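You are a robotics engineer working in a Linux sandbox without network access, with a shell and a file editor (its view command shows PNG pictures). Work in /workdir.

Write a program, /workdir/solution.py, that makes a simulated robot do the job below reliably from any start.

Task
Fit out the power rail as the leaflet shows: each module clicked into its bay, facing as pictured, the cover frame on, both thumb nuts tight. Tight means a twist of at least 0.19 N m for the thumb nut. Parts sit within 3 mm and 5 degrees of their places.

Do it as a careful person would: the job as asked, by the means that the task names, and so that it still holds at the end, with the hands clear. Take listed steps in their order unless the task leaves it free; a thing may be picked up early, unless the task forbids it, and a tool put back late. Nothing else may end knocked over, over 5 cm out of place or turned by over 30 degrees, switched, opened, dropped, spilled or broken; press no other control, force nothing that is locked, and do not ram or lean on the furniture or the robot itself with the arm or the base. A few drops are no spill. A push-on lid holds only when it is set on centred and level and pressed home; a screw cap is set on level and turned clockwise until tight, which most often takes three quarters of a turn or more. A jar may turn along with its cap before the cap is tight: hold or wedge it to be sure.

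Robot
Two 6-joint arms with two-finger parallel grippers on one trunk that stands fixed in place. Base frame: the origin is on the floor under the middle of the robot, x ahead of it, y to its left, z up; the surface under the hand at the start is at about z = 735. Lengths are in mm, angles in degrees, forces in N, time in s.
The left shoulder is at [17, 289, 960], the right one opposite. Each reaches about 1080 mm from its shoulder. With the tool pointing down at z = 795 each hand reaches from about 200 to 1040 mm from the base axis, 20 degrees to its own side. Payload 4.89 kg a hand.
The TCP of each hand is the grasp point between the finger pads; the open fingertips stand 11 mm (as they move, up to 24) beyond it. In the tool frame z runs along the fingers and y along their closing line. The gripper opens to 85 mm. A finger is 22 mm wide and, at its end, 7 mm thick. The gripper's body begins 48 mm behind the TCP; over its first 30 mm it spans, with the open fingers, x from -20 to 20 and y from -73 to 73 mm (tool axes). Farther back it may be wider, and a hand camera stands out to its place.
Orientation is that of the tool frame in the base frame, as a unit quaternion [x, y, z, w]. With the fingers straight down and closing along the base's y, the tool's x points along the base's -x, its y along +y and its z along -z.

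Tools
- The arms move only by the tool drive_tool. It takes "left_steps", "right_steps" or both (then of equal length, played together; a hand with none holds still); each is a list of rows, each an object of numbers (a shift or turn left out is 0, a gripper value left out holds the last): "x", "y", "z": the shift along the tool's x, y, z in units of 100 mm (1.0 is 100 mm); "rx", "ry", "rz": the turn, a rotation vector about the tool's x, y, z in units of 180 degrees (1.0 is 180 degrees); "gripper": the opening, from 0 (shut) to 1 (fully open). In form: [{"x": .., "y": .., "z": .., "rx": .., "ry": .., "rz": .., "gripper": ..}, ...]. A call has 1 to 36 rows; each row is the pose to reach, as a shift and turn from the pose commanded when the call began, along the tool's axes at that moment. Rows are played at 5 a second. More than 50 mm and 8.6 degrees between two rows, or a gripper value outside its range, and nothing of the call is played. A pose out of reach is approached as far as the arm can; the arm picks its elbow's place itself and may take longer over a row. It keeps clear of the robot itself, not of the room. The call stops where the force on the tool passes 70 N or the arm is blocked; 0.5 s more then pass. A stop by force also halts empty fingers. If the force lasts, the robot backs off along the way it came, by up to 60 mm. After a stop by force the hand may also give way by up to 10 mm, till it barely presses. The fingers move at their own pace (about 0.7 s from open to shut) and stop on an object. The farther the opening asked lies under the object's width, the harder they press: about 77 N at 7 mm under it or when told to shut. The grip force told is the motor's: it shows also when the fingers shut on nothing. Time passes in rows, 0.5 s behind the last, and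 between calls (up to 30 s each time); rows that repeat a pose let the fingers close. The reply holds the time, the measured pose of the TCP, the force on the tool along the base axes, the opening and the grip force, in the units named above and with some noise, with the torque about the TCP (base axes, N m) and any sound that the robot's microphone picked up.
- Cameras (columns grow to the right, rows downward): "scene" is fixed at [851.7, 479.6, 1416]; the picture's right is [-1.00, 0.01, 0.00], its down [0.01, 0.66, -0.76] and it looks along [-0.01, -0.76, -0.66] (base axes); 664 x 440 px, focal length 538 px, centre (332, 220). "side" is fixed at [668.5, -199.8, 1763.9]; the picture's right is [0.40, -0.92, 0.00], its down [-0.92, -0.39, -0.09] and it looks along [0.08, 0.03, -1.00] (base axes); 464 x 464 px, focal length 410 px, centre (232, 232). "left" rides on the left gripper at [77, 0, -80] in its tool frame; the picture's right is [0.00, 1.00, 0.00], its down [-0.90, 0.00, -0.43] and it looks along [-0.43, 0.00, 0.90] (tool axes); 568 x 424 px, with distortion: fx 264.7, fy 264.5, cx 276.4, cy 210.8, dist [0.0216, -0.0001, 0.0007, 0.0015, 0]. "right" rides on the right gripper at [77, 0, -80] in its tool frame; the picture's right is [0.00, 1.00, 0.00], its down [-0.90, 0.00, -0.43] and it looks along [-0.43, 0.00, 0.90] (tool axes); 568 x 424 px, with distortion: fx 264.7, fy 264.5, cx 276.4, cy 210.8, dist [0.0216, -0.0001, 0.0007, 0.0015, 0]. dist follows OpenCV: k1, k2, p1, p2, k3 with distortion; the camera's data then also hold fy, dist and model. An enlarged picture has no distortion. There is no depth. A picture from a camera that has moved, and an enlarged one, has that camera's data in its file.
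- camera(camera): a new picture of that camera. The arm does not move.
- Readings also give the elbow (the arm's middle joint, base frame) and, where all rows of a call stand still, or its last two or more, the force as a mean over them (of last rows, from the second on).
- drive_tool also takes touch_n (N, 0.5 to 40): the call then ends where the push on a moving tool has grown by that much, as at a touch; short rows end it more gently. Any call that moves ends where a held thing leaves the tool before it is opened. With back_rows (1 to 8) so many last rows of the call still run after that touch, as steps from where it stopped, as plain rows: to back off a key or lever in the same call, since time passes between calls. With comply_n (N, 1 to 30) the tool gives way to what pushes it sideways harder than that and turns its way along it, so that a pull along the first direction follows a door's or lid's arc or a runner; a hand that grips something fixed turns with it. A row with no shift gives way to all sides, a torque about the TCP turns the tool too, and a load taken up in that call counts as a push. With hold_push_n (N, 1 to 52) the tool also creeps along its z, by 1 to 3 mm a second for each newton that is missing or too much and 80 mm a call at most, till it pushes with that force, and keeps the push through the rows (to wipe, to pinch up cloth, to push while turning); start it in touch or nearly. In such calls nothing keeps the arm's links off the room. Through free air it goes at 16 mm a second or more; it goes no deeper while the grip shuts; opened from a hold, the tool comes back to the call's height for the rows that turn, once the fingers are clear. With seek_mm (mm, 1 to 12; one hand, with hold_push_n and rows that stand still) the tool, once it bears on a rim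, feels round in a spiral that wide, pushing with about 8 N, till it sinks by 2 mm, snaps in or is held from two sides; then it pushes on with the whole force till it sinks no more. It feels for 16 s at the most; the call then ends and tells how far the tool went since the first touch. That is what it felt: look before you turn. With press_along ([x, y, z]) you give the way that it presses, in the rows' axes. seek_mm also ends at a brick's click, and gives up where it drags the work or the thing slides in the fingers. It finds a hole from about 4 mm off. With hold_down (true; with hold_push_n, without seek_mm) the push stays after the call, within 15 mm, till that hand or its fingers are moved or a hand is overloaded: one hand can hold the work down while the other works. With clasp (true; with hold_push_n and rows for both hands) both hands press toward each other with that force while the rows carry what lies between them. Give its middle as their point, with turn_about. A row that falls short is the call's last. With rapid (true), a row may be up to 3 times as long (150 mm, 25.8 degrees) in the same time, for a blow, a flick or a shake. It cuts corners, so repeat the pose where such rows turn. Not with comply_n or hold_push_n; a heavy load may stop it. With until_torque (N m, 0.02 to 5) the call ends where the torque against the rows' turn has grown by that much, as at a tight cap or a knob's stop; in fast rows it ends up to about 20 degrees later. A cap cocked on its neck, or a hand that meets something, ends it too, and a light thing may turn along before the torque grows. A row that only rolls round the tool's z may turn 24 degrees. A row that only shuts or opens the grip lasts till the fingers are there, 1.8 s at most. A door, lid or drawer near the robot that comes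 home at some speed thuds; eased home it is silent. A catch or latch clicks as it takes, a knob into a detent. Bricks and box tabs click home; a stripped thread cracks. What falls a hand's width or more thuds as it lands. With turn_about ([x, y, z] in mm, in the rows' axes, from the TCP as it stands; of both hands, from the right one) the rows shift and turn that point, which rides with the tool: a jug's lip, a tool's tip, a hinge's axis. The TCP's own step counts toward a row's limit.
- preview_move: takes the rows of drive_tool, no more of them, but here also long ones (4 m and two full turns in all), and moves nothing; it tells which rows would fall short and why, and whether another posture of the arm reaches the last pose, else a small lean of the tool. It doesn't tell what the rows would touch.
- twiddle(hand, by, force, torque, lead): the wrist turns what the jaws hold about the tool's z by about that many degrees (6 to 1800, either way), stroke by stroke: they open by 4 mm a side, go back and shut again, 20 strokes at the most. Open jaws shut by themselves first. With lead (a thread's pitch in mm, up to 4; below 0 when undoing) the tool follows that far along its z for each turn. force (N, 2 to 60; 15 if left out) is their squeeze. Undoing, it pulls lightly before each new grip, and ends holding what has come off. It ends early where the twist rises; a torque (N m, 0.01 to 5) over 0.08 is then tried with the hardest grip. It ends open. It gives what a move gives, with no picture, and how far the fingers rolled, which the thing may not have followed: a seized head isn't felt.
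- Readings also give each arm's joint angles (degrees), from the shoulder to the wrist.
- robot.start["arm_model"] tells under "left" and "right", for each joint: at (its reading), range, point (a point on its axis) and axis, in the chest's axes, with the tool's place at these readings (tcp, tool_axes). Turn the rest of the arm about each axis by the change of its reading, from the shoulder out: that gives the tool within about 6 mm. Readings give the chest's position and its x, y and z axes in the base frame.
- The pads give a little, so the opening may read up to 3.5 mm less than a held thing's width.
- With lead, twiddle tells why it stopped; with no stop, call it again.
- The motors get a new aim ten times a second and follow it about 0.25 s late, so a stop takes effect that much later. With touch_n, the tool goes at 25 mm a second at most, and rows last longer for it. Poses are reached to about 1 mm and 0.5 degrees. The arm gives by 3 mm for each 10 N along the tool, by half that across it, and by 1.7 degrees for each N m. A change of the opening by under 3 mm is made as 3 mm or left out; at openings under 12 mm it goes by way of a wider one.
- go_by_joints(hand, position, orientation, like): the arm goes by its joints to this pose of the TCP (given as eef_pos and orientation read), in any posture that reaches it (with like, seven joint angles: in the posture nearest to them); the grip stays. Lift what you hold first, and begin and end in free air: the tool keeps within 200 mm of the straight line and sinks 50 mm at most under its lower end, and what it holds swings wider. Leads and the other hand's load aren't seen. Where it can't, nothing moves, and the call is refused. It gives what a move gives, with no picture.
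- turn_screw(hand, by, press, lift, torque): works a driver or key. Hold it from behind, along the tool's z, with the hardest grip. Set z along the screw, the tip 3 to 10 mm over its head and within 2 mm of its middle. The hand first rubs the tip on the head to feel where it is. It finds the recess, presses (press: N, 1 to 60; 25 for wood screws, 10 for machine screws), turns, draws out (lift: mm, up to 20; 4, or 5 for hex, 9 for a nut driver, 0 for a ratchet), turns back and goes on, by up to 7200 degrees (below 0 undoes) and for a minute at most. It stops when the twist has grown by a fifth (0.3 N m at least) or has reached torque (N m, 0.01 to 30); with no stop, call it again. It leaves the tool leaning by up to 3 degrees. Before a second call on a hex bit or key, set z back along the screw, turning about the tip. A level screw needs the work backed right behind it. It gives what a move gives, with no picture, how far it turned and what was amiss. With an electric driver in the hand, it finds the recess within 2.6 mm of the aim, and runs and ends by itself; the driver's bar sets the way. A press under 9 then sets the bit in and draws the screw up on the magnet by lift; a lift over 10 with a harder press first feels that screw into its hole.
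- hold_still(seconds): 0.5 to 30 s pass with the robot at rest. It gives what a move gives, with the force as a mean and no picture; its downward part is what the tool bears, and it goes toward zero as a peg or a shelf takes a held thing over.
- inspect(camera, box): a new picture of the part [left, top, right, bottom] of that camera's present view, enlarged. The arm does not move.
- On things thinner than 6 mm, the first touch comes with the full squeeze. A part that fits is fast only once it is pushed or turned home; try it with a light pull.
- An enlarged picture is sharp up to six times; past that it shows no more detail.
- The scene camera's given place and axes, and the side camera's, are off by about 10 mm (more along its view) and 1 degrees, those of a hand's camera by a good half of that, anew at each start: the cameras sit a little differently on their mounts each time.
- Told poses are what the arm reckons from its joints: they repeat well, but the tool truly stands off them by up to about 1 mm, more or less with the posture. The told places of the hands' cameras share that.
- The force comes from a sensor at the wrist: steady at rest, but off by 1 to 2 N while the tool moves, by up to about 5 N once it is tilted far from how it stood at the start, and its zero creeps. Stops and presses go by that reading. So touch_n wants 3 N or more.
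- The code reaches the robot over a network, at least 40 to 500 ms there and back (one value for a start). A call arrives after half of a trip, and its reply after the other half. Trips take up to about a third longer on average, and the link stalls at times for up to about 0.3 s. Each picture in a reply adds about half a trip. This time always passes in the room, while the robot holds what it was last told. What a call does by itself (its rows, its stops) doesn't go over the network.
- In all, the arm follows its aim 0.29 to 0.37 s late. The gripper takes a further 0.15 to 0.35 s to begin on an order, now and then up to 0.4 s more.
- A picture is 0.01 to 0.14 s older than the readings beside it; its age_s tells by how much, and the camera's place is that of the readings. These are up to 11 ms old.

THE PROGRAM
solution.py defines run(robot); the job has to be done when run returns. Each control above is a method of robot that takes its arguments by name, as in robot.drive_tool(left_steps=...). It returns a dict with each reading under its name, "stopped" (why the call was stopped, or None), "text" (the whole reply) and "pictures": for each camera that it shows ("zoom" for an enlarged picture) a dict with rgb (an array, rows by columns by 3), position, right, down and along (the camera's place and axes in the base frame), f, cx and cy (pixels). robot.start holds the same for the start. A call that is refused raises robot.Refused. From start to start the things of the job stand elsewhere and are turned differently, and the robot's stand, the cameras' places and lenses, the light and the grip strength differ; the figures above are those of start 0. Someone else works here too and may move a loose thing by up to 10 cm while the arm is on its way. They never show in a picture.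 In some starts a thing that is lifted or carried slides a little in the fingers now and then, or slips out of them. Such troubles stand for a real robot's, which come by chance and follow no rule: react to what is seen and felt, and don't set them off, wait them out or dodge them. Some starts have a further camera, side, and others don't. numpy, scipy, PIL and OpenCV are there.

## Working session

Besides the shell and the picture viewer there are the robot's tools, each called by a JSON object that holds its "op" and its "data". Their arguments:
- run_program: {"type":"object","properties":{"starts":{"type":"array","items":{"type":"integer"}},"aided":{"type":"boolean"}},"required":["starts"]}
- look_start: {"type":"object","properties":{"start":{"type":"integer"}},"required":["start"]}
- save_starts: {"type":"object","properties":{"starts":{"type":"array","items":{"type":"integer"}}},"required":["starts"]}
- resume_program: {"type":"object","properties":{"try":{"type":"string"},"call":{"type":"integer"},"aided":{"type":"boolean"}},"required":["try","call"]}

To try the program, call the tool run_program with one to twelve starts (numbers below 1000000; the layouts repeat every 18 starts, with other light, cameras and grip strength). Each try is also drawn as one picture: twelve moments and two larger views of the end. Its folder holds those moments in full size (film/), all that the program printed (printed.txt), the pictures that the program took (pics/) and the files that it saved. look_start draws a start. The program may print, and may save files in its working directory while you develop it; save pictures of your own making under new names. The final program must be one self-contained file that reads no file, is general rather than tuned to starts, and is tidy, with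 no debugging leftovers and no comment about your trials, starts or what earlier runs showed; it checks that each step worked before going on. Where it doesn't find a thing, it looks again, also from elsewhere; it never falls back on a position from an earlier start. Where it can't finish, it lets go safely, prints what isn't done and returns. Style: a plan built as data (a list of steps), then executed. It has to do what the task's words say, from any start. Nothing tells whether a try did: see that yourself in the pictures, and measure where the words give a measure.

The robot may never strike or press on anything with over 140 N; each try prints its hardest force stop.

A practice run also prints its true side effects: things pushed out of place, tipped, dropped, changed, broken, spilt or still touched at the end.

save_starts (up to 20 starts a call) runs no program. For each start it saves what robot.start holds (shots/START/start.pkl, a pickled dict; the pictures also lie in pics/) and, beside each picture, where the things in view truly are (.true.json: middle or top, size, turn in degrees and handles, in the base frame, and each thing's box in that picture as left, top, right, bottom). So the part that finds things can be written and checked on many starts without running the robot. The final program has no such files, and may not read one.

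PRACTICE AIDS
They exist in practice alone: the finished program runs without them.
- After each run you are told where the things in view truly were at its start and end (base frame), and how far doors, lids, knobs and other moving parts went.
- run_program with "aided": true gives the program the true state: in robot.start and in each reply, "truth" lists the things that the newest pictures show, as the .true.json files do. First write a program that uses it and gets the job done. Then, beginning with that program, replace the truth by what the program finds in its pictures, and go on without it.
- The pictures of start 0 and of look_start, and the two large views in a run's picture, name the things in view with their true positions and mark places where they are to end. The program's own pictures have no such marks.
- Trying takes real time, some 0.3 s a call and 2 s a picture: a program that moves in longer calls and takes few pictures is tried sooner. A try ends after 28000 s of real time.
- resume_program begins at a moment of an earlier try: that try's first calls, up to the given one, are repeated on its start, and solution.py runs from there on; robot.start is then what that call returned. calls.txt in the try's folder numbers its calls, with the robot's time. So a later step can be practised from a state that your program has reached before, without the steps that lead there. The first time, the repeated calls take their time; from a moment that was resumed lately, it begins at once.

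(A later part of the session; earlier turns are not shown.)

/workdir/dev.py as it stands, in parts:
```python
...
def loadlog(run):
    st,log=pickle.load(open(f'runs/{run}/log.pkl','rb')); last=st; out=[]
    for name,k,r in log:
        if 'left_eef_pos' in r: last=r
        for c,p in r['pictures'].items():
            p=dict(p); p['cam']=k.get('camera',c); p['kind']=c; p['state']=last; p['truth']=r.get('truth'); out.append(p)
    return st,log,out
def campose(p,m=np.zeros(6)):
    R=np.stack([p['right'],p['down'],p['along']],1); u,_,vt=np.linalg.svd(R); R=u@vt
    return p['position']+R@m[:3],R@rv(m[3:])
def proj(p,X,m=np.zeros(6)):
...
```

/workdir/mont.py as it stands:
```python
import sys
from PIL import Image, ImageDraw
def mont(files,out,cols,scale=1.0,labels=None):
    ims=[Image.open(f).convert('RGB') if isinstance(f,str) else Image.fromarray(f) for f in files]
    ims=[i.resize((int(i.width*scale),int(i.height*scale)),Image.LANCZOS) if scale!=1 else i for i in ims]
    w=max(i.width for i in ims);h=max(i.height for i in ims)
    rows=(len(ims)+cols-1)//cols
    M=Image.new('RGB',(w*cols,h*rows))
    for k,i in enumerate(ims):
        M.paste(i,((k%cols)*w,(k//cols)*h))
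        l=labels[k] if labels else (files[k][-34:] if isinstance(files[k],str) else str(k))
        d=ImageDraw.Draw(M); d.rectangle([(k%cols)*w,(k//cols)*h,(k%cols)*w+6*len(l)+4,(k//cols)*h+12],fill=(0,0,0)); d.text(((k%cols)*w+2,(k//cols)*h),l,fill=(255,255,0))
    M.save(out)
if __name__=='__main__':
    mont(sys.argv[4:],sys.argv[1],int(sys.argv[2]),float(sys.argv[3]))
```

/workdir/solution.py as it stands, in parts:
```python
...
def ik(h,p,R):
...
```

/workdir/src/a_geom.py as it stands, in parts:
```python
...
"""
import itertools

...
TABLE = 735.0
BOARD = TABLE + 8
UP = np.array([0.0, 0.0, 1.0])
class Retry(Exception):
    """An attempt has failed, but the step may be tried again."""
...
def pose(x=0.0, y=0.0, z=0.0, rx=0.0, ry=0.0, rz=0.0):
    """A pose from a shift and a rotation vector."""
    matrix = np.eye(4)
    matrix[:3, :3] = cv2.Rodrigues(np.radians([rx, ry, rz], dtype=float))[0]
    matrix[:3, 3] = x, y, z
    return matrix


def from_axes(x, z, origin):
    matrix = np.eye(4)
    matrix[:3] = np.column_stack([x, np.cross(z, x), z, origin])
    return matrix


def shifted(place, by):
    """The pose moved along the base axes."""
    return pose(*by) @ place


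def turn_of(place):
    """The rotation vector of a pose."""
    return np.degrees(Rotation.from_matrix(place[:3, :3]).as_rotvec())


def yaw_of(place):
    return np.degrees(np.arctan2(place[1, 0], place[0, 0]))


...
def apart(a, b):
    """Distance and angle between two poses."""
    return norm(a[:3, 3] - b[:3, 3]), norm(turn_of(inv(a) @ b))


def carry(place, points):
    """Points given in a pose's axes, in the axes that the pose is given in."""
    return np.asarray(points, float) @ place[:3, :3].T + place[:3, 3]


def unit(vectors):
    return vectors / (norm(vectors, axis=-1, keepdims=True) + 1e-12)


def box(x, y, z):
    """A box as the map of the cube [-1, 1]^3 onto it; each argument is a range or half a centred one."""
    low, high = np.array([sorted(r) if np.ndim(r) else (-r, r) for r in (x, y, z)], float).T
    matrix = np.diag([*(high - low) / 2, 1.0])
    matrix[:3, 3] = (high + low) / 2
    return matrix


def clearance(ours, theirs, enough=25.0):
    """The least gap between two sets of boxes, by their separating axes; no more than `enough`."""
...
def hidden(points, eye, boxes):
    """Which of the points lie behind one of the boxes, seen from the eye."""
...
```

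View /workdir/v/g.png

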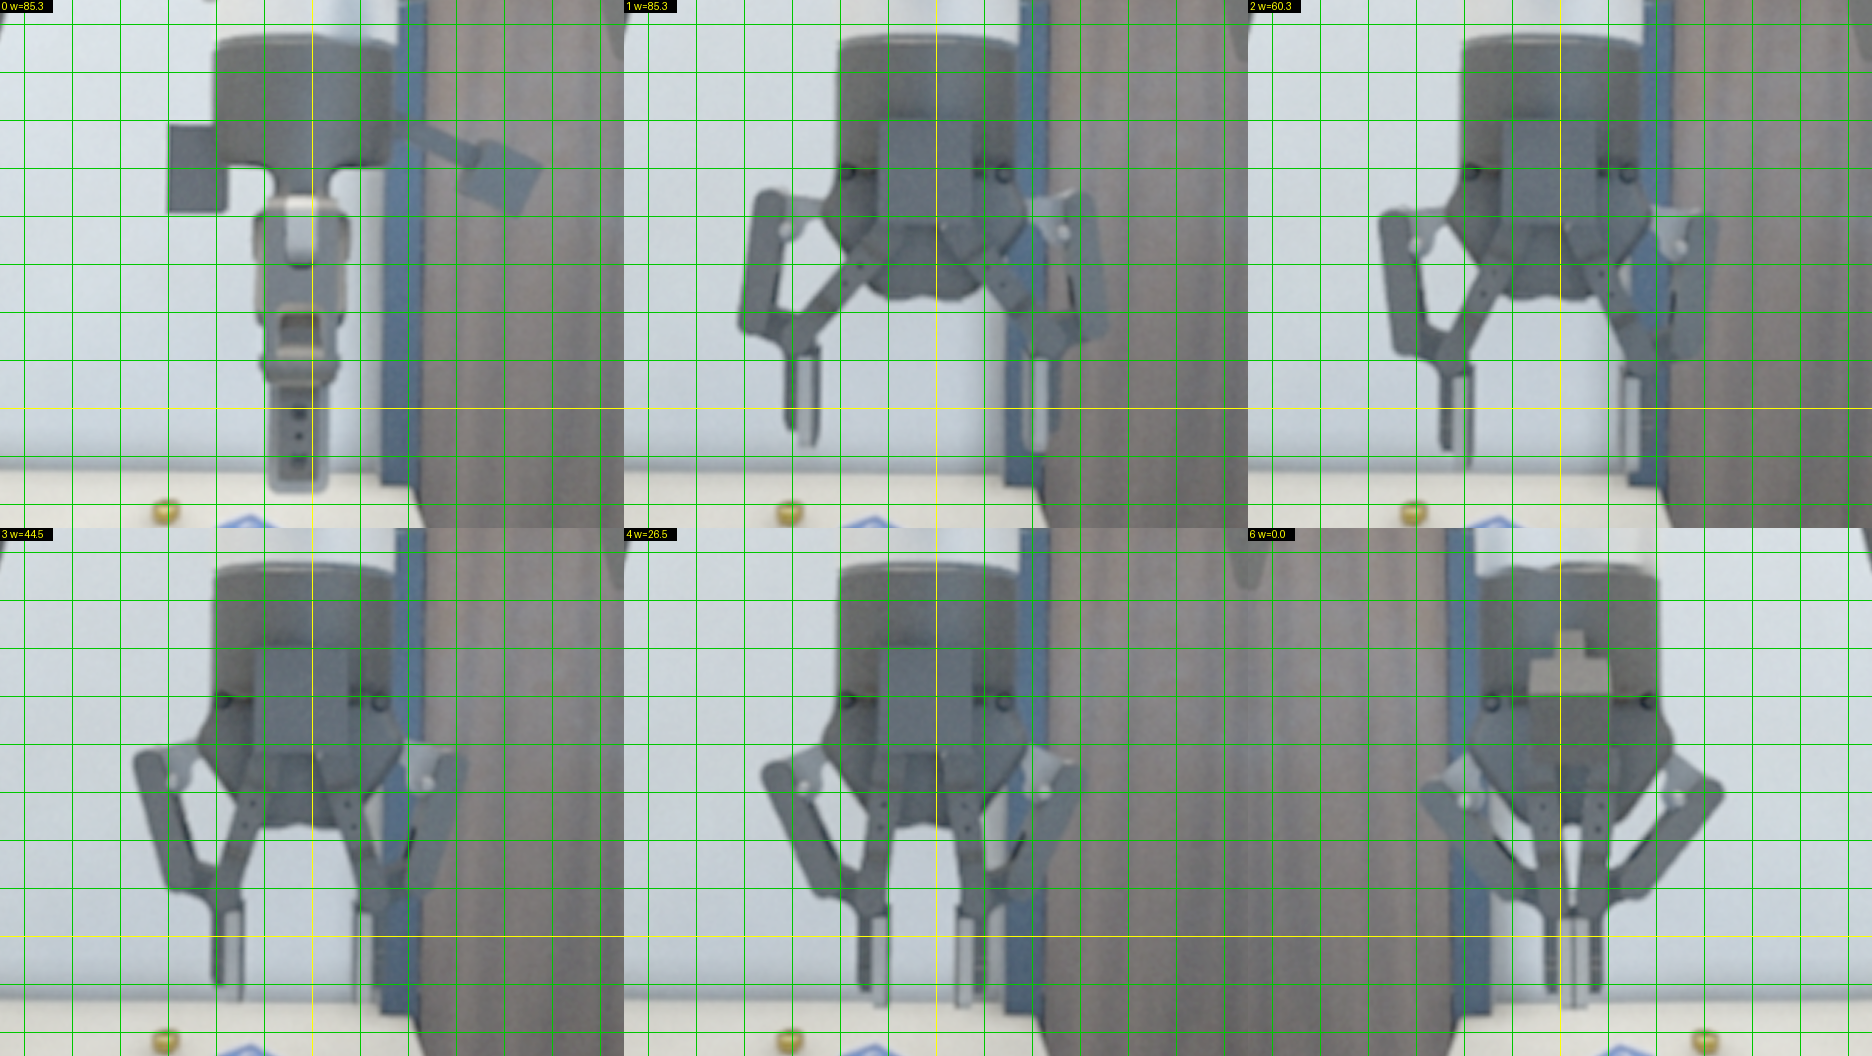

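```bash
cd /workdir && cat > src/b_shapes.py <<'E'


# ---------------------------------------------------------------- models of the things

def edge(a, b, faces=(UP, UP), contour=False, spacing=5.0):
    """Points along an edge: each has its place, the edge's way, the two faces' normals and a flag.

    A contour edge lies between faces of one colour, so it shows only where one of them is turned away."""
    a, b = np.array(a, float), np.array(b, float)
    count = max(1, round(norm(b - a) / spacing))
    rest = [unit(b - a), *faces, [contour] * 3]
    return np.array([[a + (b - a) * (i + 1) / (count + 1), *rest] for i in range(count)], float)


def rim(corners, z, face=UP, outward=1, **how):
    """The edges of a level polygon whose corners run anticlockwise."""
    corners = np.column_stack([corners, [z] * len(corners)])
    sides = zip(corners, np.roll(corners, -1, axis=0))
    return np.concatenate([edge(a, b, (face, outward * unit(np.cross(b - a, UP))), **how) for a, b in sides])


def prism(corners, low, high, outward=1, **how):
    """All edges of an upright prism, or with outward = -1 of such a hole."""
    corners = np.array(corners, float)
    ways = unit(np.roll(corners, -1, axis=0) - corners)
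    normals = outward * np.column_stack([ways[:, 1], -ways[:, 0], 0 * ways[:, 0]])
    upright = dict(how, contour=how.get("contour") or len(corners) > 4)
    posts = [edge([*c, low], [*c, high], (normals[i - 1], normals[i]), **upright) for i, c in enumerate(corners)]
    return np.concatenate([rim(corners, high, UP, outward, **how), rim(corners, low, -UP, outward, **how), *posts])


def oblong(length, width, x=0.0):
    return np.array([(-1, -1), (1, -1), (1, 1), (-1, 1)]) * (length / 2, width / 2) + (x, 0)


def disc(radius, x=0.0, sides=32):
    turns = np.arange(sides) * 2 * np.pi / sides
    return radius * np.column_stack([np.cos(turns), np.sin(turns)]) + (x, 0)


def placed(place, edges):
    moved = edges.copy()
    moved[:, :4] = edges[:, :4] @ place[:3, :3].T
    moved[:, 0] += place[:3, 3]
    return moved


class Shape:
    """Half sizes about the middle, solid boxes, visible edges, and the edges that lie in the top face."""

    def __init__(self, half, edges, top, solids=None):
        self.half = np.array(half, float)
        self.edges = np.concatenate(edges)
        self.top = np.concatenate(top)
        self.solids = np.array(solids or [box(*half)])


BAYS = 48.0 * (np.arange(6) - 2.5)
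STUDS = (-160.0, 160.0)
STUD_TOP = 42.0
MODULE = Shape((22, 22, 19), [prism(oblong(44, 44), -19, 19, spacing=3)], [rim(oblong(44, 44), 0, spacing=2)])
NUT = Shape((13, 13, 8),
            [prism(disc(13), -8, 8, spacing=3), rim(disc(3.35, sides=12), 8), rim(disc(3.35, sides=12), -8, -UP)],
            [rim(disc(13), 0), rim(disc(3.35, sides=12), 0)])
FRAME = Shape((176, 29, 7),
              [prism(oblong(352, 58), -7, 7, contour=True), prism(oblong(287, 47), -7, 7, -1, contour=True)],
              [rim(oblong(352, 58), 0), rim(oblong(287, 47), 0)] + [rim(oblong(x, 47), 0)[:, :] for x in ()],
              [box(176, (s * 23.5, s * 29), 7) for s in (-1, 1)] + [box((s * 143.5, s * 176), 29, 7) for s in (-1, 1)])
RAIL = Shape((180, 42, 16),
             [prism(oblong(360, 84), -16, -12, contour=True), rim(oblong(352, 58), 16)]
             + [rim(oblong(45.1, 45.1, x), 16) for x in BAYS] + [rim(oblong(30, 12, x), -3.5) for x in BAYS],
             [rim(oblong(352, 58), 0, spacing=12)] + [rim(oblong(45.1, 45.1, x), 0) for x in BAYS],
             [box(180, 42, (-16, -12)), box(176, 29, (-12, -4))]
             + [box(176, (s * 22.6, s * 29), (-4, 16)) for s in (-1, 1)]
             + [box((s * 142.6, s * 176), 29, (-4, 16)) for s in (-1, 1)]
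             + [box((x + 22.6, x + 25.4), 29, (-4, 16)) for x in BAYS[:-1]]
             + [box((x - 3, x + 3), 3, (16, STUD_TOP)) for x in STUDS])

# The desk, about the middle of the work board at floor level: x runs to the leaflet, the side wall is at -y.
DESK_EDGES = np.concatenate([
    prism(oblong(340, 520), TABLE, BOARD, contour=True, spacing=10),
    edge((-327, -390, TABLE), (-327, 300, TABLE), spacing=10),
    edge((-290, -430, TABLE), (300, -430, TABLE), spacing=10)])
DESK_SOLIDS = np.array([
    box((-327, 500), (-430, 1300), (TABLE - 60, TABLE)),
    box(170, 260, (TABLE - 10, BOARD)),
    box((-330, 500), (-600, -430), (0, 2000)),
    box((-1500, -296), (-600, -397), (0, 2000)),
    pose(x=172, z=TABLE, ry=36) @ box((0, 150), (-215, 900), (0, 335)),
    box((-190, 300), (286, 1300), (TABLE, 786)),
    box((-190, 300), (370, 1300), (TABLE, 802)),
    box((-190, 300), (480, 1300), (TABLE, 930))])
WORK_AREA = ((-327, 172), (-430, 290))
E
cat > src/c_vision.py <<'E'


# ---------------------------------------------------------------- vision

def told_camera(picture):
    along = unit(np.asarray(picture["along"], float))
    return from_axes(unit(np.cross(picture["down"], along)), along, picture["position"])


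class View:
    """A picture freed of lens distortion, with its camera and the parts of the hand that block it."""

    def __init__(self, picture, hand=None):
        self.hand = hand
        self.told = told_camera(picture)
        self.blinds = hand.tool @ finger_boxes(hand.width) if hand else np.empty((0, 4, 4))
        self.lens = np.array([[picture["f"], 0, picture["cx"] - 0.5],
                              [0, picture.get("fy", picture["f"]), picture["cy"] - 0.5], [0, 0, 1]])
        image = np.asarray(picture["rgb"], np.float32)
        if picture.get("dist") is not None:
            maps = cv2.initUndistortRectifyMap(self.lens, np.asarray(picture["dist"], float), None, self.lens,
                                               image.shape[1::-1], cv2.CV_32FC1)
            image = cv2.remap(image, *maps, cv2.INTER_CUBIC, borderMode=cv2.BORDER_REPLICATE)
        self.image = cv2.GaussianBlur(image, (0, 0), 0.7)
        self.noise = 0.5 + float(np.percentile(norm(self.image[:, 2:] - self.image[:, :-2], axis=2), 35))

    @property
    def camera(self):
        return self.told @ self.hand.mount_error if self.hand else self.told

    def project(self, points):
        rays = carry(inv(self.camera), points) @ self.lens.T
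        return rays[..., :2] / np.maximum(rays[..., 2:], 1e-3)

    def sees(self, points, boxes=(), border=4):
        pixels = self.project(points)
        seen = ((pixels > border) & (pixels < np.array(self.image.shape[1::-1]) - 1 - border)).all(1)
        boxes = np.array([*self.blinds, *boxes])
        if len(boxes) and seen.any():
            seen[seen] = ~hidden(points[seen], self.camera[:3, 3], boxes)
        return seen

    def sample(self, pixels):
        return cv2.remap(self.image, np.float32(np.atleast_3d(pixels.T).T), None, cv2.INTER_LINEAR,
                         borderMode=cv2.BORDER_REPLICATE)

    def colours(self, points):
        return self.sample(self.project(points)).reshape(-1, 3)

    def facing(self, edges, boxes):
        """Those of the edge points that should show in this picture."""
        sight = unit(self.camera[:3, 3] - edges[:, 0])
        front = np.einsum("nkj,nj->nk", edges[:, 2:4], sight)
        shows = (front.max(1) > 0) & ((front.min(1) <= 0) | (edges[:, 4, 0] == 0))
        edges = edges[shows & (abs((sight * edges[:, 1]).sum(1)) < 0.95)]
        return edges[self.sees(edges[:, 0], boxes)]

    def find_edges(self, edges, reach):
        """For each edge point: the way across it, how far along that the picture has it, and a pixel's size."""
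        rays = edges[:, 0] - self.camera[:3, 3]
        across = unit(np.cross(rays, edges[:, 1]))
        pixel = norm(rays, axis=1) / self.lens[0, 0]
        middle = self.project(edges[:, 0])
        step = self.project(edges[:, 0] + across * pixel[:, None]) - middle
        along = unit(self.project(edges[:, 0] + edges[:, 1]) - middle)
        width = max(2.0, reach / np.median(pixel))
        offsets = np.arange(-int(2 * width) - 3, int(2 * width) + 4) / 2
        line = middle[:, None] + offsets[:, None] * step[:, None]
        before, here, after = (self.sample(line + side * along[:, None]) for side in (-1.5, 0, 1.5))
        profile = (before + here + after) / 3
        slope = norm(profile[:, 4:] - profile[:, :-4], axis=2)
        askew = norm(after - before, axis=2)[:, 3:-3]
        left, peak, right = slope[:, :-2], slope[:, 1:-1], slope[:, 2:]
        valid = (peak >= left) & (peak > right) & (peak > 2 * self.noise) & (peak > askew)
        merit = valid * np.sqrt(peak) * np.exp(-(offsets[3:-3] / width) ** 2)
        best = np.arange(len(edges)), merit.argmax(1)
        nudge = (right - left)[best] / (4 * (2 * peak - left - right)[best] + 1e-6)
        return across, np.where(valid[best], (offsets[3:-3][best[1]] + nudge) * pixel, np.nan), pixel

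    def edge_field(self, grid, step):
        """Direction and strength of the picture's edges on a level grid, as doubled-angle complex numbers."""
        pixels = self.project(grid)
        scale = norm(pixels[len(grid) // 2, 1:] - pixels[len(grid) // 2, :-1], axis=1)
        flat = cv2.GaussianBlur(self.sample(pixels), (0, 0), 0.7)
        slope = cv2.Sobel(flat, cv2.CV_32F, 1, 0, scale=0.25) + 1j * cv2.Sobel(flat, cv2.CV_32F, 0, 1, scale=0.25)
        field = (slope * slope).sum(2)
        coarse = grid[::4, ::4]
        seen = self.sees(coarse.reshape(-1, 3)).reshape(coarse.shape[:2]).astype(np.uint8)
        seen = cv2.resize(cv2.erode(seen, np.ones((3, 3))), grid.shape[1::-1], interpolation=cv2.INTER_NEAREST)
        return seen * field / (abs(field) + (3 * self.noise) ** 2)


def scan(views, outline, origin, area, step, yaws, blur=0.7):
    """Level poses at the origin's height where the views show the outline, as (score, pose), the best first."""
    margin = int(norm(outline[:, 0, :2], axis=1).max() / step) + 2
    xs, ys = (np.arange(low - margin * step, high + margin * step, step) for low, high in area)
    grid = carry(origin, np.stack([*np.meshgrid(xs, ys), np.zeros((len(ys), len(xs)))], axis=2))
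    field = sum(view.edge_field(grid, step) for view in views) / len(views)
    parts = [cv2.GaussianBlur(np.float32(part), (0, 0), blur) for part in (field.real, field.imag)]
    scores = []
    for yaw in yaws:
        turned = placed(pose(rz=yaw), outline)
        cells = tuple(np.rint(turned[:, 0, 1::-1] / step).astype(int).T + margin)
        kernel = np.zeros((2 * margin + 1,) * 2, complex)
        np.add.at(kernel, cells, -(turned[:, 1, 0] + 1j * turned[:, 1, 1]) ** 2 / len(outline))
        score = sum(cv2.filter2D(p, -1, np.float32(k)) for p, k in zip(parts, (kernel.real, kernel.imag)))
        scores.append(score[margin:-margin, margin:-margin])
    best, which = np.max(scores, axis=0), np.argmax(scores, axis=0)
    peaks = np.argwhere(best == cv2.dilate(best, np.ones((9, 9))))
    peaks = sorted(peaks, key=lambda at: -best[tuple(at)])[:30]
    return [(best[j, i], origin @ pose(xs[i + margin], ys[j + margin], rz=yaws[which[j, i]])) for j, i in peaks]


def fit(views, edges, place, slack, reach, solids=(), others=(), axes=None, hand=None):
    """Move a model's pose till its edges lie on those of the pictures; gives the pose and the share that match.

    `slack` is how far it may be off along and about the axes (the base's, if none are given).  With a hand, the
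    mount of that hand's camera is corrected too."""
    slack = np.array([*slack, *([4, 4, 4, 0.6, 0.6, 0.6] if hand else [])], float)
    gone = np.zeros(len(slack))
    axes = np.eye(4) if axes is None else pose(0, 0, 0, *turn_of(axes))
    share = 0.0
    for width in np.geomspace(reach, 1.0, 3 + int(reach / 1.5)).tolist() + [1.0]:
        pivot = shifted(axes, place[:3, 3])
        boxes = [*others, *(place @ solid for solid in solids)]
        rows, misses, sizes = [], [], []
        for view in views:
            shown = view.facing(placed(place, edges), boxes)
            if len(shown):
                across, miss, pixel = view.find_edges(shown, width)
                row = levers(pivot, shown[:, 0], across)
                if hand:
                    row = np.hstack([row, -levers(view.camera, shown[:, 0], across) * (view.hand is hand)])
                rows.append(row), misses.append(miss), sizes.append(pixel)
        if sum(map(len, rows)) < 12:
            return place, 0.0
        rows, misses, sizes = map(np.concatenate, (rows, misses, sizes))
        found = ~np.isnan(misses)
        spread = np.hypot(sizes, 0.5)
        share = np.mean(found & (abs(np.nan_to_num(misses)) < spread))
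        rows, misses, spread = rows[found], misses[found], spread[found]
        change = np.zeros(len(slack))
        for _ in range(6):
            weight = 1 / (spread ** 2 * (1 + ((misses - rows @ change) / (0.4 * np.maximum(spread, width))) ** 2) ** 2)
            normal = (rows.T * weight) @ rows + np.diag(slack ** -2)
            change = np.linalg.solve(normal, (rows.T * weight) @ misses - gone / slack ** 2)
        gone += change
        place = pivot @ pose(*change[:6]) @ inv(pivot) @ place
        if hand:
            hand.mount_error = hand.mount_error @ pose(*change[6:])
    return place, share


def levers(pivot, points, ways):
    """How far the points move along their ways for each mm and degree that they move along and about a pose."""
    moments = np.radians(np.cross(points - pivot[:3, 3], ways))
    return np.hstack([ways @ pivot[:3, :3], moments @ pivot[:3, :3]])
E
cat > src/d_arm.py <<'E'


# ---------------------------------------------------------------- the arms

UPPER_ARM, FOREARM, SIDESTEP, WRIST, TOOL = 425.0, 392.2, 133.3, 100.0, 242.0
JOINT_RANGE = np.array([(-165, 165), (-90, 108), (10, 160), (-60, 268), (12, 165), (-168, 168)])
DOWN = pose(ry=180)


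def fingertip(opening):
    """How far the fingertips stand beyond the TCP."""
    return np.interp(opening, (26, 44, 60, 85), (24, 22, 19, 11))


@functools.lru_cache(maxsize=None)
def finger_boxes(opening):
    tip, half = fingertip(opening), opening / 2
    parts = ((11, 0, 7.5, 38, 0), (9, 0, 13.5, 42, 6), (18, -2, 34, 62, 40))
    fingers = [box(x, (s * (half + inner), s * (half + outer)), (tip - start, tip - end))
               for x, inner, outer, start, end in parts for s in (-1, 1)]
    return np.array([*fingers, box(20, 64 + opening / 8, (-92, -46))])


class Hand:
    """One arm with its gripper and camera: its model, its latest readings and its moves."""

    def __init__(self, name, link):
        self.name, self.link = name, link
        self.side = 1 if name == "right" else -1
        start = link.robot.start
        self.base = np.add(start["chest position"], start["arm_model"][name]["point"][0])
        self.mount = inv(self.tool) @ told_camera(start["pictures"][name])
        self.mount_error = np.eye(4)
        self.calibrated = False
        self.held, self.hold = None, np.eye(4)
        x, _, z = self.mount[:3, 3]
        self.body = np.array([box(40, 44, (-160, -93)), box((-59, -28), 21, (-124, -80)),
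                              box((36, x + 25), 22, (z - 48, z + 8))])

    def read(self, what):
        return np.array(self.link.readings[f"{self.name}_{what}"], float)

    @property
    def tool(self):
        return pose(*self.read("eef_pos"), *Rotation.from_quat(self.read("orientation")).as_rotvec(degrees=True))

    @property
    def width(self):
        return round(float(self.read("grip_width")))

    @property
    def joints(self):
        return np.delete(self.read("joint angles"), 2)

    def solve(self, tool):
        """The joint angles for a pose of the tool, elbow up; None if it is out of reach."""
        x, z = tool[:3, 0], tool[:3, 2]
        wrist = tool[:3, 3] - TOOL * z - self.base
        radius = math.hypot(*wrist[:2])
        if radius < 2 * SIDESTEP:
            return None
        heading = math.atan2(wrist[1], wrist[0]) - self.side * math.asin(SIDESTEP / radius)
        out = np.array([math.cos(heading), math.sin(heading), 0])
        sideways = np.array([-out[1], out[0], 0])
        slope = math.atan2(z @ out, -z[2])
        knuckle = math.cos(slope) * out + math.sin(slope) * UP
        ahead, above = (wrist - WRIST * knuckle) @ out, wrist[2] - WRIST * knuckle[2]
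        bend = (ahead ** 2 + above ** 2 - UPPER_ARM ** 2 - FOREARM ** 2) / (2 * UPPER_ARM * FOREARM)
        if abs(bend) > 1:
            return None
        elbow = math.acos(bend)
        shoulder = math.atan2(ahead, above) - math.atan2(FOREARM * math.sin(elbow), UPPER_ARM + FOREARM * bend)
        roll = math.atan2(knuckle @ tool[:3, 1], -knuckle @ x)
        joints = np.degrees([self.side * heading, shoulder, elbow, shoulder + elbow + slope,
                             math.acos(self.side * z @ sideways), self.side * roll])
        return joints if ((joints > JOINT_RANGE[:, 0]) & (joints < JOINT_RANGE[:, 1])).all() else None

    def links(self, joints):
        """The poses of the forearm, the wrist's two joints and the tool."""
        swing, shoulder, elbow, pitch, lean, roll = joints
        upper = pose(*self.base, rz=self.side * swing) @ pose(ry=shoulder)
        fore = upper @ pose(z=UPPER_ARM, ry=elbow)
        knuckle = fore @ pose(y=self.side * SIDESTEP, z=FOREARM, ry=-pitch)
        wrist = knuckle @ pose(x=WRIST, rx=self.side * (90 - lean)) @ DOWN
        return fore, knuckle, wrist, wrist @ pose(z=TOOL, rz=self.side * roll)

    def boxes(self, joints, opening, load=None):
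        """Boxes round the arm, the hand and the solids that it carries (given in the tool's axes)."""
        fore, knuckle, wrist, tool = self.links(joints)
        arm = [fore @ FOREARM_BOX, knuckle @ KNUCKLE_BOX, wrist @ WRIST_BOX]
        carried = () if load is None else tool @ load
        return np.array([*arm, *(tool @ self.body), *(tool @ finger_boxes(opening)), *carried])

    def drive(self, poses, opening=None, **options):
        """Play the poses as rows, in as few calls as may be; gives the last reply."""
        poses = list(poses)
        while True:
            back = inv(self.tool)
            rows = []
            while poses and len(rows) < 36 and norm(turn_of(back @ poses[0])) < 170:
                step = back @ poses.pop(0)
                rows.append(row(step[:3, 3], turn_of(step), opening))
            reply = self.play(rows, **options)
            if not poses or reply["stopped"]:
                return reply

    def play(self, rows, **options):
        return self.link.call("drive_tool", **{f"{self.name}_steps": rows}, **options)

    def straight(self, goal, pace=30.0, opening=None, **options):
        """Move on a straight line, `pace` mm a row."""
        start = self.tool
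        step = inv(start) @ goal
        way = np.array([*step[:3, 3], *turn_of(step)])
        count = int(max(norm(way[:3]) / pace, norm(way[3:]) / 6)) + 1
        return self.drive([start @ pose(*way * min(1, i / count)) for i in range(1, count + 3)], opening, **options)

    def settle(self, goal, within=0.4):
        for _ in range(3):
            distance, angle = apart(self.tool, goal)
            if distance < within and angle < within / 2:
                break
            self.straight(goal)

    def grip(self, opening):
        """Shut or open the fingers; gives the opening that they reach."""
        self.play([row(opening=opening)] * 4)
        return float(self.read("grip_width"))

    def look(self, at=None, zoom=2.0):
        """A picture from the hand's camera; enlarged round a point, if one is given."""
        if at is None:
            return View(self.link.call("camera", camera=self.name)["pictures"][self.name], self)
        whole = self.link.robot.start["pictures"][self.name]
        size = np.array(whole["rgb"].shape[1::-1])
        ray = carry(inv(self.tool @ self.mount @ self.mount_error), at)
        middle = whole["f"] * ray[:2] / ray[2] + (whole["cx"], whole["cy"])
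        corner = np.clip(middle - size / zoom / 2, 0, size - size / zoom)
        frame = [int(v) for v in (*corner, *(corner + size / zoom))]
        return View(self.link.call("inspect", camera=self.name, box=frame)["pictures"]["zoom"], self)


FOREARM_BOX = box(56, 60, (-50, FOREARM + 45))
KNUCKLE_BOX = box((-62, 60), 48, 48)
WRIST_BOX = box(46, 46, (-62, 90))


def row(shift=(0, 0, 0), turn=(0, 0, 0), opening=None):
    values = dict(zip(("x", "y", "z", "rx", "ry", "rz"), (*np.divide(shift, 100), *np.divide(turn, 180))))
    if opening is not None:
        values["gripper"] = min(1.0, opening / 85)
    return {key: float(value) for key, value in values.items()}


class Link:
    """Calls the robot and keeps its latest readings."""

    def __init__(self, robot):
        self.robot, self.readings = robot, robot.start

    def call(self, control, **arguments):
        try:
            reply = getattr(self.robot, control)(**arguments)
        except self.robot.Refused as refusal:
            raise Retry(f"{control} was refused: {refusal}") from refusal
        if "left_eef_pos" in reply:
            self.readings = reply
        return reply
E
sed -i 's/^import itertools$/import functools\nimport itertools\nimport math/' src/a_geom.py
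cat > build.sh <<'E'
#!/bin/bash
# build.sh [tail files...] : core.py = all of src, solution.py = core + tails
cd /workdir; cat src/[a-z]_*.py > core.py; cat core.py "$@" > solution.py
E
chmod +x build.sh; cat src/[a-z]_*.py > core.py
cat > k1.py <<'E'
from core import *
import pickle,time,base
class R: Refused=Exception
r=R(); r.start=pickle.load(open('shots/0/start.pkl','rb')); L=Link(r)
for n in('left','right'):
    h=Hand(n,L); print(h.base,h.mount[:3,3],h.joints,h.solve(h.tool).round(1),apart(h.links(h.joints)[-1],h.tool))
    for k in range(5):
        T=pose(700,-100*h.side,850,rz=np.random.uniform(-150,150))@pose(rx=np.random.uniform(-40,40),ry=np.random.uniform(-40,40))@DOWN
        q=h.solve(T)
        if q is not None: print(q.round(1),base.ik(n,T[:3,3],T[:3,:3]).round(1),np.round(apart(h.links(q)[-1],T),3))
t=time.time()
O=np.array([*(pose(918,-165)@DESK_SOLIDS),*(pose(923,-165,759,rz=-90)@RAIL.solids)])
for i in range(1000): q=h.solve(T)
print(time.time()-t); t=time.time()
T=pose(923,-200,801)@DOWN;q=h.solve(T)
for i in range(1000): b=h.boxes(q,56)
print(time.time()-t); t=time.time()
for i in range(1000): c=clearance(b,O)
print(time.time()-t,c)
print(clearance(h.boxes(h.solve(pose(736,-366,800)@DOWN),56),O))
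E
python3 k1.py
```

```text
[ 60.  420.1 960. ] [ 76.2004888    0.08879902 -79.4004888 ] [ 18.1  25.   81.9 106.9  89.9  18. ] [ 18.1  24.9  82.  106.9  89.9  18. ] (np.float64(0.5903880019969582), np.float64(0.03941716001104888))
[ 22.1  46.9  66.2  99.3 108.8 -17.4] [ 22.1  46.9   0.   66.3  99.3 108.8 -17.4] [0. 0.]
[ 23.   42.8  76.2 114.6 111.6 -94.9] [ 23.   42.8   0.   76.2 114.6 111.6 -94.9] [0. 0.]
[ 4.8 44.5 74.2 98.3 57.  85.2] [ 4.8 44.4  0.  74.2 98.3 57.  85.2] [0. 0.]
[ 15.   36.   89.5 133.3  87.6 -36.3] [ 15.   36.    0.   89.5 133.3  87.6 -36.3] [0. 0.]
[  22.7   54.    52.6   81.5  110.6 -115.7] [  22.7   54.     0.    52.6   81.5  110.6 -115.7] [0. 0.]
[  60.  -419.9  960. ] [ 77.33844621  -0.42310758 -80.85379223] [ -7.2  11.6  95.5 107.2  90.2  -7.2] [ -7.2  11.6  95.5 107.2  90.2  -7.2] (np.float64(0.5048481605693829), np.float64(0.04436402097753995))
[ 14.5  34.1  99.3 153.3  86.2 -73.6] [ 14.5  34.1   0.   99.3 153.3  86.2 -73.6] [0. 0.]
[ 21.2  52.7  54.3  83.6 105.8  23.6] [ 21.2  52.7   0.   54.3  83.6 105.8  23.6] [0. 0.]
[17.6 70.6 20.1 48.9 95.1 15.7] [17.6 70.6  0.  20.1 48.9 95.1 15.7] [0. 0.]
[ 16.6  37.   86.8 129.4  92.3  61.2] [ 16.6  37.    0.   86.8 129.4  92.3  61.2] [0. 0.]
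[ 13.4  37.9 111.7 192.5  83.  131.2] [ 13.4  37.9   0.  111.7 192.5  83.  131.2] [0. 0.]
0.018399953842163086
0.057767629623413086
0.10102438926696777 6.249999999999943
14.783825210874653
```

```bash
cd /workdir && cat > k2.py <<'E'
from core import *
import pickle,dev
for run in ('004_start0','006_start1'):
    st,log,P=dev.loadlog(run)
    class R: Refused=Exception
    r=R(); r.start=st; L=Link(r); h=Hand('right',L)
    for p in P:
        if p['cam']=='right':
            L.readings=p['state']; m=inv(h.tool)@told_camera(p); print(p['kind'],h.tool[:3,3],m[:3,3].round(2),turn_of(inv(h.mount)@m).round(2), (h.links(h.joints)[-1][:3,3]-h.tool[:3,3]).round(1))
    for n,k,r in log:
        if r['stopped'] and run[2]=='4':
            L.readings=r; print(r['stopped'],r['right_eef_pos'],h.joints,clearance(h.boxes(h.joints,56),pose(918,-165)@DESK_SOLIDS))
E
python3 k2.py | cut -c1-200
```

```text
right [ 877.2 -165.4  982.5] [ 77.2   -0.42 -80.82] [ 0.04  0.04 -0.01] [ 0.6 -0.5  0.2]
right [ 861.7 -164.5  907.2] [ 77.04  -0.37 -80.54] [-0.02 -0.02 -0.06] [ 0.8 -0.4  0.2]
right [ 923.8 -260.1  860.6] [ 77.48  -0.57 -80.86] [ 0.05  0.02 -0.01] [-0.1 -0.4 -0.6]
right [ 916.  -266.3  860.8] [ 77.52  -0.18 -80.67] [-0.04 -0.06  0.02] [ 0.1 -0.4 -0.6]
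right [ 922.9 -268.6  860.3] [ 77.17   0.58 -80.62] [ 0.09 -0.1   0.06] [ 0.2 -1.  -0.6]
right [ 930.9 -246.5  860.6] [ 76.37   1.02 -81.05] [ 0.08 -0.07  0.06] [-0.   0.  -0.4]
right [ 909.2 -262.4  896.7] [ 77.39   0.24 -80.91] [ 0.03 -0.05 -0.04] [-0.1 -0.2 -0.6]
right [ 905.  -140.1  859.3] [ 77.34  -0.24 -80.84] [ 0.07 -0.07  0.01] [ 0.3 -0.8  0.7]
right [ 910.1 -152.2  878.2] [ 76.85  -0.52 -80.79] [ 0.01 -0.07 -0.06] [ 0.3 -0.3  1.2]
right [ 923.2 -191.8  861.4] [ 77.1   -0.65 -80.7 ] [-0.07  0.07 -0.04] [ 0.3 -0.2  0.6]
right [ 928.9 -192.6  860.7] [ 76.18  -0.26 -80.7 ] [-0.08 -0.   -0.07] [ 0.1 -0.1  0.9]
right [ 909.9 -142.   896.5] [ 76.84  -0.81 -81.02] [-0.04 -0.05  0.04] [-0.1 -0.1 -0.8]
right [ 959.3 -200.4  885.3] [ 77.1    0.22 -80.81] [ 0.01 -0.1   0.03] [0.1 0.2 0.1]
right [ 951.8 -396.5  865.6] [ 76.76  -0.54 -80.24] [-0.03 -0.05 -0.05] [ 0.4 -1.2  0.4]
zoom [ 951.8 -396.5  865.6] [ 76.83  -0.47 -80.27] [-0.02 -0.05 -0.05] [ 0.4 -1.2  0.4]
right [ 768.3 -159.2  850.3] [ 77.49  -0.61 -80.51] [-0.01  0.01 -0.02] [ 0.1 -0.1 -0.5]
zoom [ 768.3 -159.2  850.3] [ 77.49  -0.71 -80.51] [-0.01  0.   -0.01] [ 0.1 -0.1 -0.5]
right [822.  -26.5 872.2] [ 77.15  -0.63 -80.65] [-0.03 -0.04 -0.  ] [ 1.1 -0.8  0.5]
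zoom [822.  -26.5 872.2] [ 77.15  -0.63 -80.65] [-0.04 -0.03 -0.  ] [ 1.1 -0.8  0.5]
right [760.9  60.8 871.6] [ 77.24  -0.7  -81.06] [ 0.04 -0.03 -0.01] [ 0.8 -0.7  0.9]
zoom [760.9  60.8 871.6] [ 77.24  -0.8  -81.06] [ 0.04 -0.02 -0.01] [ 0.8 -0.7  0.9]
right [ 679.2 -238.1  865.2] [ 77.61  -0.6  -80.89] [ 0.05 -0.06 -0.02] [ 0.4 -0.8  0.1]
zoom [ 679.2 -238.1  865.2] [ 77.52  -0.5  -80.91] [ 0.05 -0.06 -0.02] [ 0.4 -0.8  0.1]
right [ 735.8 -366.4  868.6] [ 77.43  -0.47 -80.73] [-0.03 -0.05 -0.08] [ 0.2 -1.4  0.3]
zoom [ 735.8 -366.4  868.6] [ 77.35  -0.42 -80.75] [-0.03 -0.06 -0.08] [ 0.2 -1.4  0.3]
right [ 700.  -120.4  949.5] [ 77.42   0.4  -80.99] [ 0.01 -0.03  0.03] [ 0.  -0.   0.5]
right [ 700.  -120.4  949.6] [ 77.42   0.4  -80.89] [ 0.01 -0.03  0.03] [ 0.  -0.   0.4]
right [ 700.1 -120.4  949.5] [ 77.42   0.5  -80.99] [ 0.01 -0.03  0.03] [-0.1 -0.   0.5]
right [ 700.  -120.4  949.6] [ 77.42   0.4  -80.89] [ 0.01 -0.03  0.03] [ 0.  -0.   0.4]
stopped in row 7 (right hand): the arm was blocked (forearm on something outside); the commanded pose is now the measured one [735.8, -366.4, 868.6] [ -8.1  36.6  80.3 107.4  86.8  18. ] 1.49586941260
right [1028.2 -374.9  770.8] [ 76.82  -0.2  -80.78] [ 0.07 -0.   -0.06] [-0.1 -0.  -0.1]
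right [ 917.7 -374.4  836.5] [ 77.04  -0.15 -80.48] [-0.07 -0.05 -0.13] [ 0.4 -1.   0.2]
right [ 917.2 -375.1  871.4] [ 77.01   0.13 -80.58] [ 0.06 -0.1  -0.05] [-0.2 -0.2 -1. ]
right [7.897e+02 4.000e-01 8.292e+02] [ 77.5   -0.33 -80.9 ] [ 0.02 -0.03 -0.02] [ 0.3 -0.2  0.3]
right [791.5   1.2 769.7] [ 77.64  -0.12 -80.76] [-0.   -0.03 -0.01] [ 1.  -0.9  1. ]
right [ 921.7 -375.3  849.1] [ 7.736e+01  4.000e-02 -8.065e+01] [ 0.   -0.03 -0.04] [-0.  -1.1  0.4]
right [ 923.4 -375.5  832.7] [ 77.58  -0.2  -80.44] [-0.    0.01 -0.03] [ 0.5 -1.2  0.8]
right [ 922.5 -374.8  821. ] [ 76.98  -0.13 -80.51] [ 0.08 -0.05  0.01] [ 0.8 -0.7  0.8]
right [ 922.4 -374.8  820.1] [ 77.42  -0.16 -80.56] [-0.04  0.01 -0.02] [ 0.5 -0.   0.1]
right [ 923.1 -374.4  818.9] [ 77.64  -0.35 -80.43] [-0.03  0.03  0.  ] [ 0.1 -0.4  0.7]
```

```bash
cd /workdir && python3 - <<'E'
import re
s=open('src/c_vision.py').read()
s=s.replace("""        self.told = told_camera(picture)
        self.blinds""","""        self.told = told_camera(picture)
        if hand:
            self.told[:3, 3] += hand.tool[:3, 3] - (self.told @ inv(hand.mount))[:3, 3]
        self.blinds""")
open('src/c_vision.py','w').write(s)
s=open('src/d_arm.py').read()
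s=s.replace("FOREARM_BOX = box(56, 60,","FOREARM_BOX = box(56, 68,")
open('src/d_arm.py','w').write(s)
s=open('src/b_shapes.py').read()
s=s.replace(" + [rim(oblong(x, 47), 0)[:, :] for x in ()]","")
open('src/b_shapes.py','w').write(s)
E
cat src/[a-z]_*.py > core.py
cat > devv.py <<'E'
from core import *
import pickle,json,glob,time
from mont import mont
class R: Refused=Exception
def startviews(s):
    r=R(); r.start=pickle.load(open(f'shots/{s}/start.pkl','rb')); L=Link(r); H={n:Hand(n,L) for n in('left','right')}
    return {c:View(p,H.get(c)) for c,p in r.start['pictures'].items()},H
def draw(v,edges,boxes=(),scale=1,col=(255,0,255),im=None):
    if im is None: im=cv2.resize(np.clip(v.image,0,255).astype(np.uint8),None,fx=scale,fy=scale,interpolation=cv2.INTER_CUBIC)
    e=v.facing(edges,list(boxes))
    for u in v.project(e[:,0]): cv2.circle(im,tuple(np.rint(((u+.5)*scale-.5)*16).astype(int)),12,col,-1,cv2.LINE_AA,4)
    return im
def truths(s):
    T={}
    for f in sorted(glob.glob(f'shots/{s}/pics/*.true.json')):
        for t in json.load(open(f))['things']: T[(t['name'],tuple(t['centre']))]=t
    return list(T.values())
E
cat > k3.py <<'E'
from devv import *
top=np.concatenate([rim(oblong(340,520),0,spacing=10),edge((-327,-390,0),(-327,300,0),spacing=10),edge((-290,-430,0),(300,-430,0),spacing=10)])
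ims=[]
for s in range(18):
    V,H=startviews(s); t=time.time()
    hv=[V['left'],V['right']]
    c=scan(hv,top,pose(z=TABLE+4),((400,1200),(-800,800)),8,np.arange(-80,80,1.5),1.0)
    d=shifted(c[0][1],(0,0,-TABLE-4)); t1=time.time()-t
    d2,sh=fit(hv,DESK_EDGES,d,(20,20,.01,.01,.01,3),16)
    lf=[x for x in truths(s) if 'leaflet' in x['name'] or 'sheet' in x['name']]
    lf=[(carry(inv(d2),x['centre']).round()[:2],x['yaw']) for x in lf]
    print(s,[round(float(x[0]),2) for x in c[:3]],d[:2,3],round(yaw_of(d),1),d2[:2,3].round(),round(yaw_of(d2),1),round(sh,2),round(t1,1),lf)
    if s in(0,5,15): ims+=[draw(v,placed(d2,DESK_EDGES)) for v in hv]
mont(ims,'v/d.png',2)
E
python3 k3.py
```

```text
0 [0.3, 0.25, 0.22] [ 920. -144.] 1.0 [ 924. -137.] -0.3 0.47 0.8 []
1 [0.35, 0.28, 0.27] [ 912. -192.] 1.0 [ 914. -196.] 2.0 0.38 0.7 []
2 [0.31, 0.28, 0.25] [ 912. -168.] -0.5 [ 916. -170.] -0.9 0.48 0.7 []
3 [0.3, 0.23, 0.21] [ 912. -200.] 1.0 [ 920. -195.] 1.3 0.44 0.7 []
4 [0.34, 0.29, 0.26] [ 912. -248.] 1.0 [ 918. -243.] -0.1 0.45 0.7 []
5 [0.4, 0.31, 0.26] [ 920. -136.] 1.0 [ 920. -145.] 0.4 0.65 0.7 []
6 [0.28, 0.23, 0.22] [ 904. -152.] 1.0 [ 904. -166.] -0.2 0.39 0.7 []
7 [0.26, 0.2, 0.2] [ 920. -144.] -0.5 [ 912. -139.] 0.1 0.49 0.7 []
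8 [0.38, 0.25, 0.24] [ 920. -168.] -0.5 [ 918. -167.] -0.2 0.52 0.7 []
9 [0.22, 0.21, 0.2] [ 904. -144.] 1.0 [ 914. -138.] -0.2 0.43 0.7 []
10 [0.32, 0.26, 0.24] [ 928. -208.] -0.5 [ 922. -215.] -0.2 0.69 0.7 []
11 [0.31, 0.25, 0.24] [ 904. -216.] -0.5 [ 905. -212.] -0.4 0.7 0.7 []
12 [0.29, 0.26, 0.26] [ 912. -144.] -0.5 [ 910. -142.] 0.4 0.56 0.7 []
13 [0.27, 0.21, 0.2] [ 912. -168.] -0.5 [ 916. -168.] -0.5 0.54 0.7 []
14 [0.25, 0.22, 0.2] [ 928. -144.] 2.5 [ 929. -144.] 2.1 0.36 0.7 []
15 [0.27, 0.23, 0.22] [816. 472.] 44.5 [813. 472.] 44.6 0.44 0.7 []
16 [0.45, 0.35, 0.35] [ 912. -160.] -0.5 [ 915. -165.] -0.1 0.53 0.7 []
17 [0.35, 0.27, 0.25] [ 912. -168.] -0.5 [ 919. -168.] 0.1 0.51 0.8 []
```

View /workdir/v/d.png

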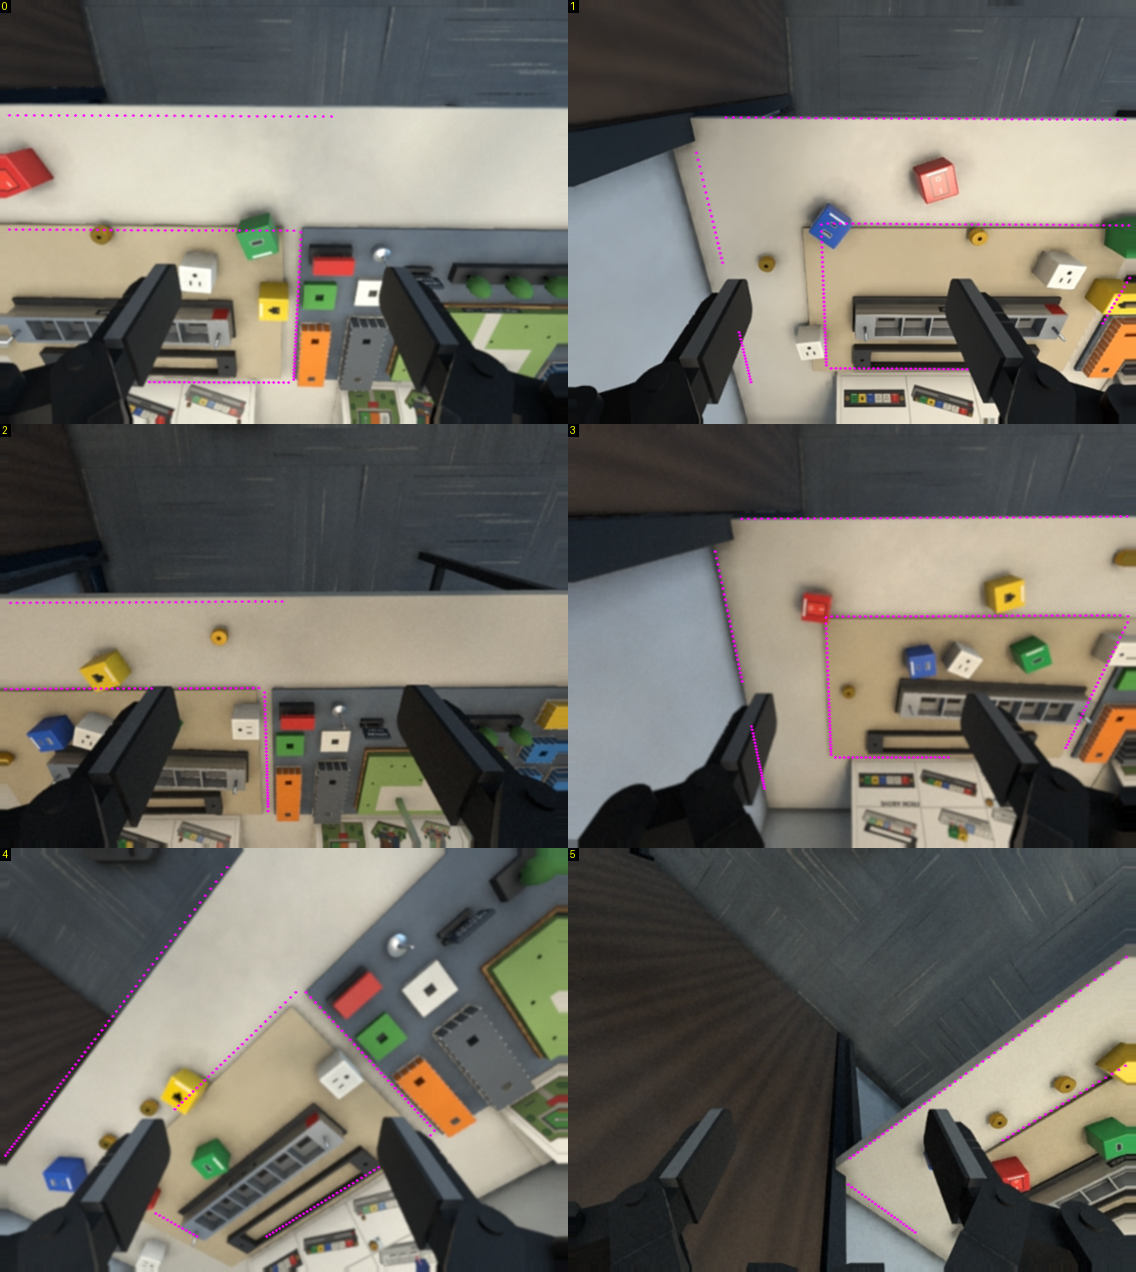

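```bash
cd /workdir && python3 - <<'E'
from devv import *
import collections
D=collections.defaultdict(dict)
for s in range(18):
    for t in truths(s):
        if not any(k in t['name'] for k in('module','nut')): D[t['name']].setdefault(s,[]).append(t)
y0={1:-215,3:-215,10:-215,11:-215,4:-265}
for n,d in D.items():
    out=collections.Counter()
    for s,ts in d.items():
        if s==15: continue
        for t in ts: out[(t['centre'][0]-918,t['centre'][1]-y0.get(s,-165),t['yaw'])]+=1
    print(n,ts[0]['size'],ts[0]['foot_top_z'],dict(out))
E
python3 mont.py v/d.png 2 1.4 shots/9/pics/000_right.png shots/13/pics/000_right.png shots/11/pics/000_right.png shots/12/pics/000_right.png
```

```text
power rail [360.0, 84.0, 58.0] [743.0, 801.0] {(5.0, 0.0, -90.0): 13, (2.0, 58.0, 87.0): 1, (-9.0, -17.0, -87.0): 1, (2.0, 1.0, -90.0): 1, (-22.0, -5.0, -92.0): 1}
cover frame [352.0, 58.0, 14.0] [743.0, 757.0] {(115.0, 0.0, -90.0): 9, (89.0, 59.0, 90.0): 1, (122.0, -102.0, -92.0): 1, (101.0, -11.0, -87.0): 1, (98.0, -173.0, 90.0): 1, (112.0, 1.0, -90.0): 1, (109.0, -47.0, -92.0): 1, (88.0, -9.0, -92.0): 1, (124.0, -103.0, 89.0): 1}
red porch [54.0, 24.0, 37.0] [743.0, 780.0] {(-130.0, 327.0, -90.0): 17}
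mast [24.0, 24.0, 50.0] [743.0, 793.0] {(-135.0, 398.0, 0.0): 17}
green roof [50.0, 50.0, 10.0] [743.0, 753.0] {(-52.0, 317.0, -90.0): 15}
site sign [42.0, 6.0, 38.0] [743.0, 781.0] {(-100.0, 460.0, -90.0): 17}
white roof [50.0, 50.0, 10.0] [743.0, 753.0] {(-62.0, 398.0, -90.0): 15}
model tree [24.0, 24.0, 52.0] [743.0, 795.0] {(-100.0, 530.0, -90.0): 11}
beige work board [520.0, 340.0, 8.0] [735.0, 743.0] {(0.0, 0.0, -90.0): 2}
```

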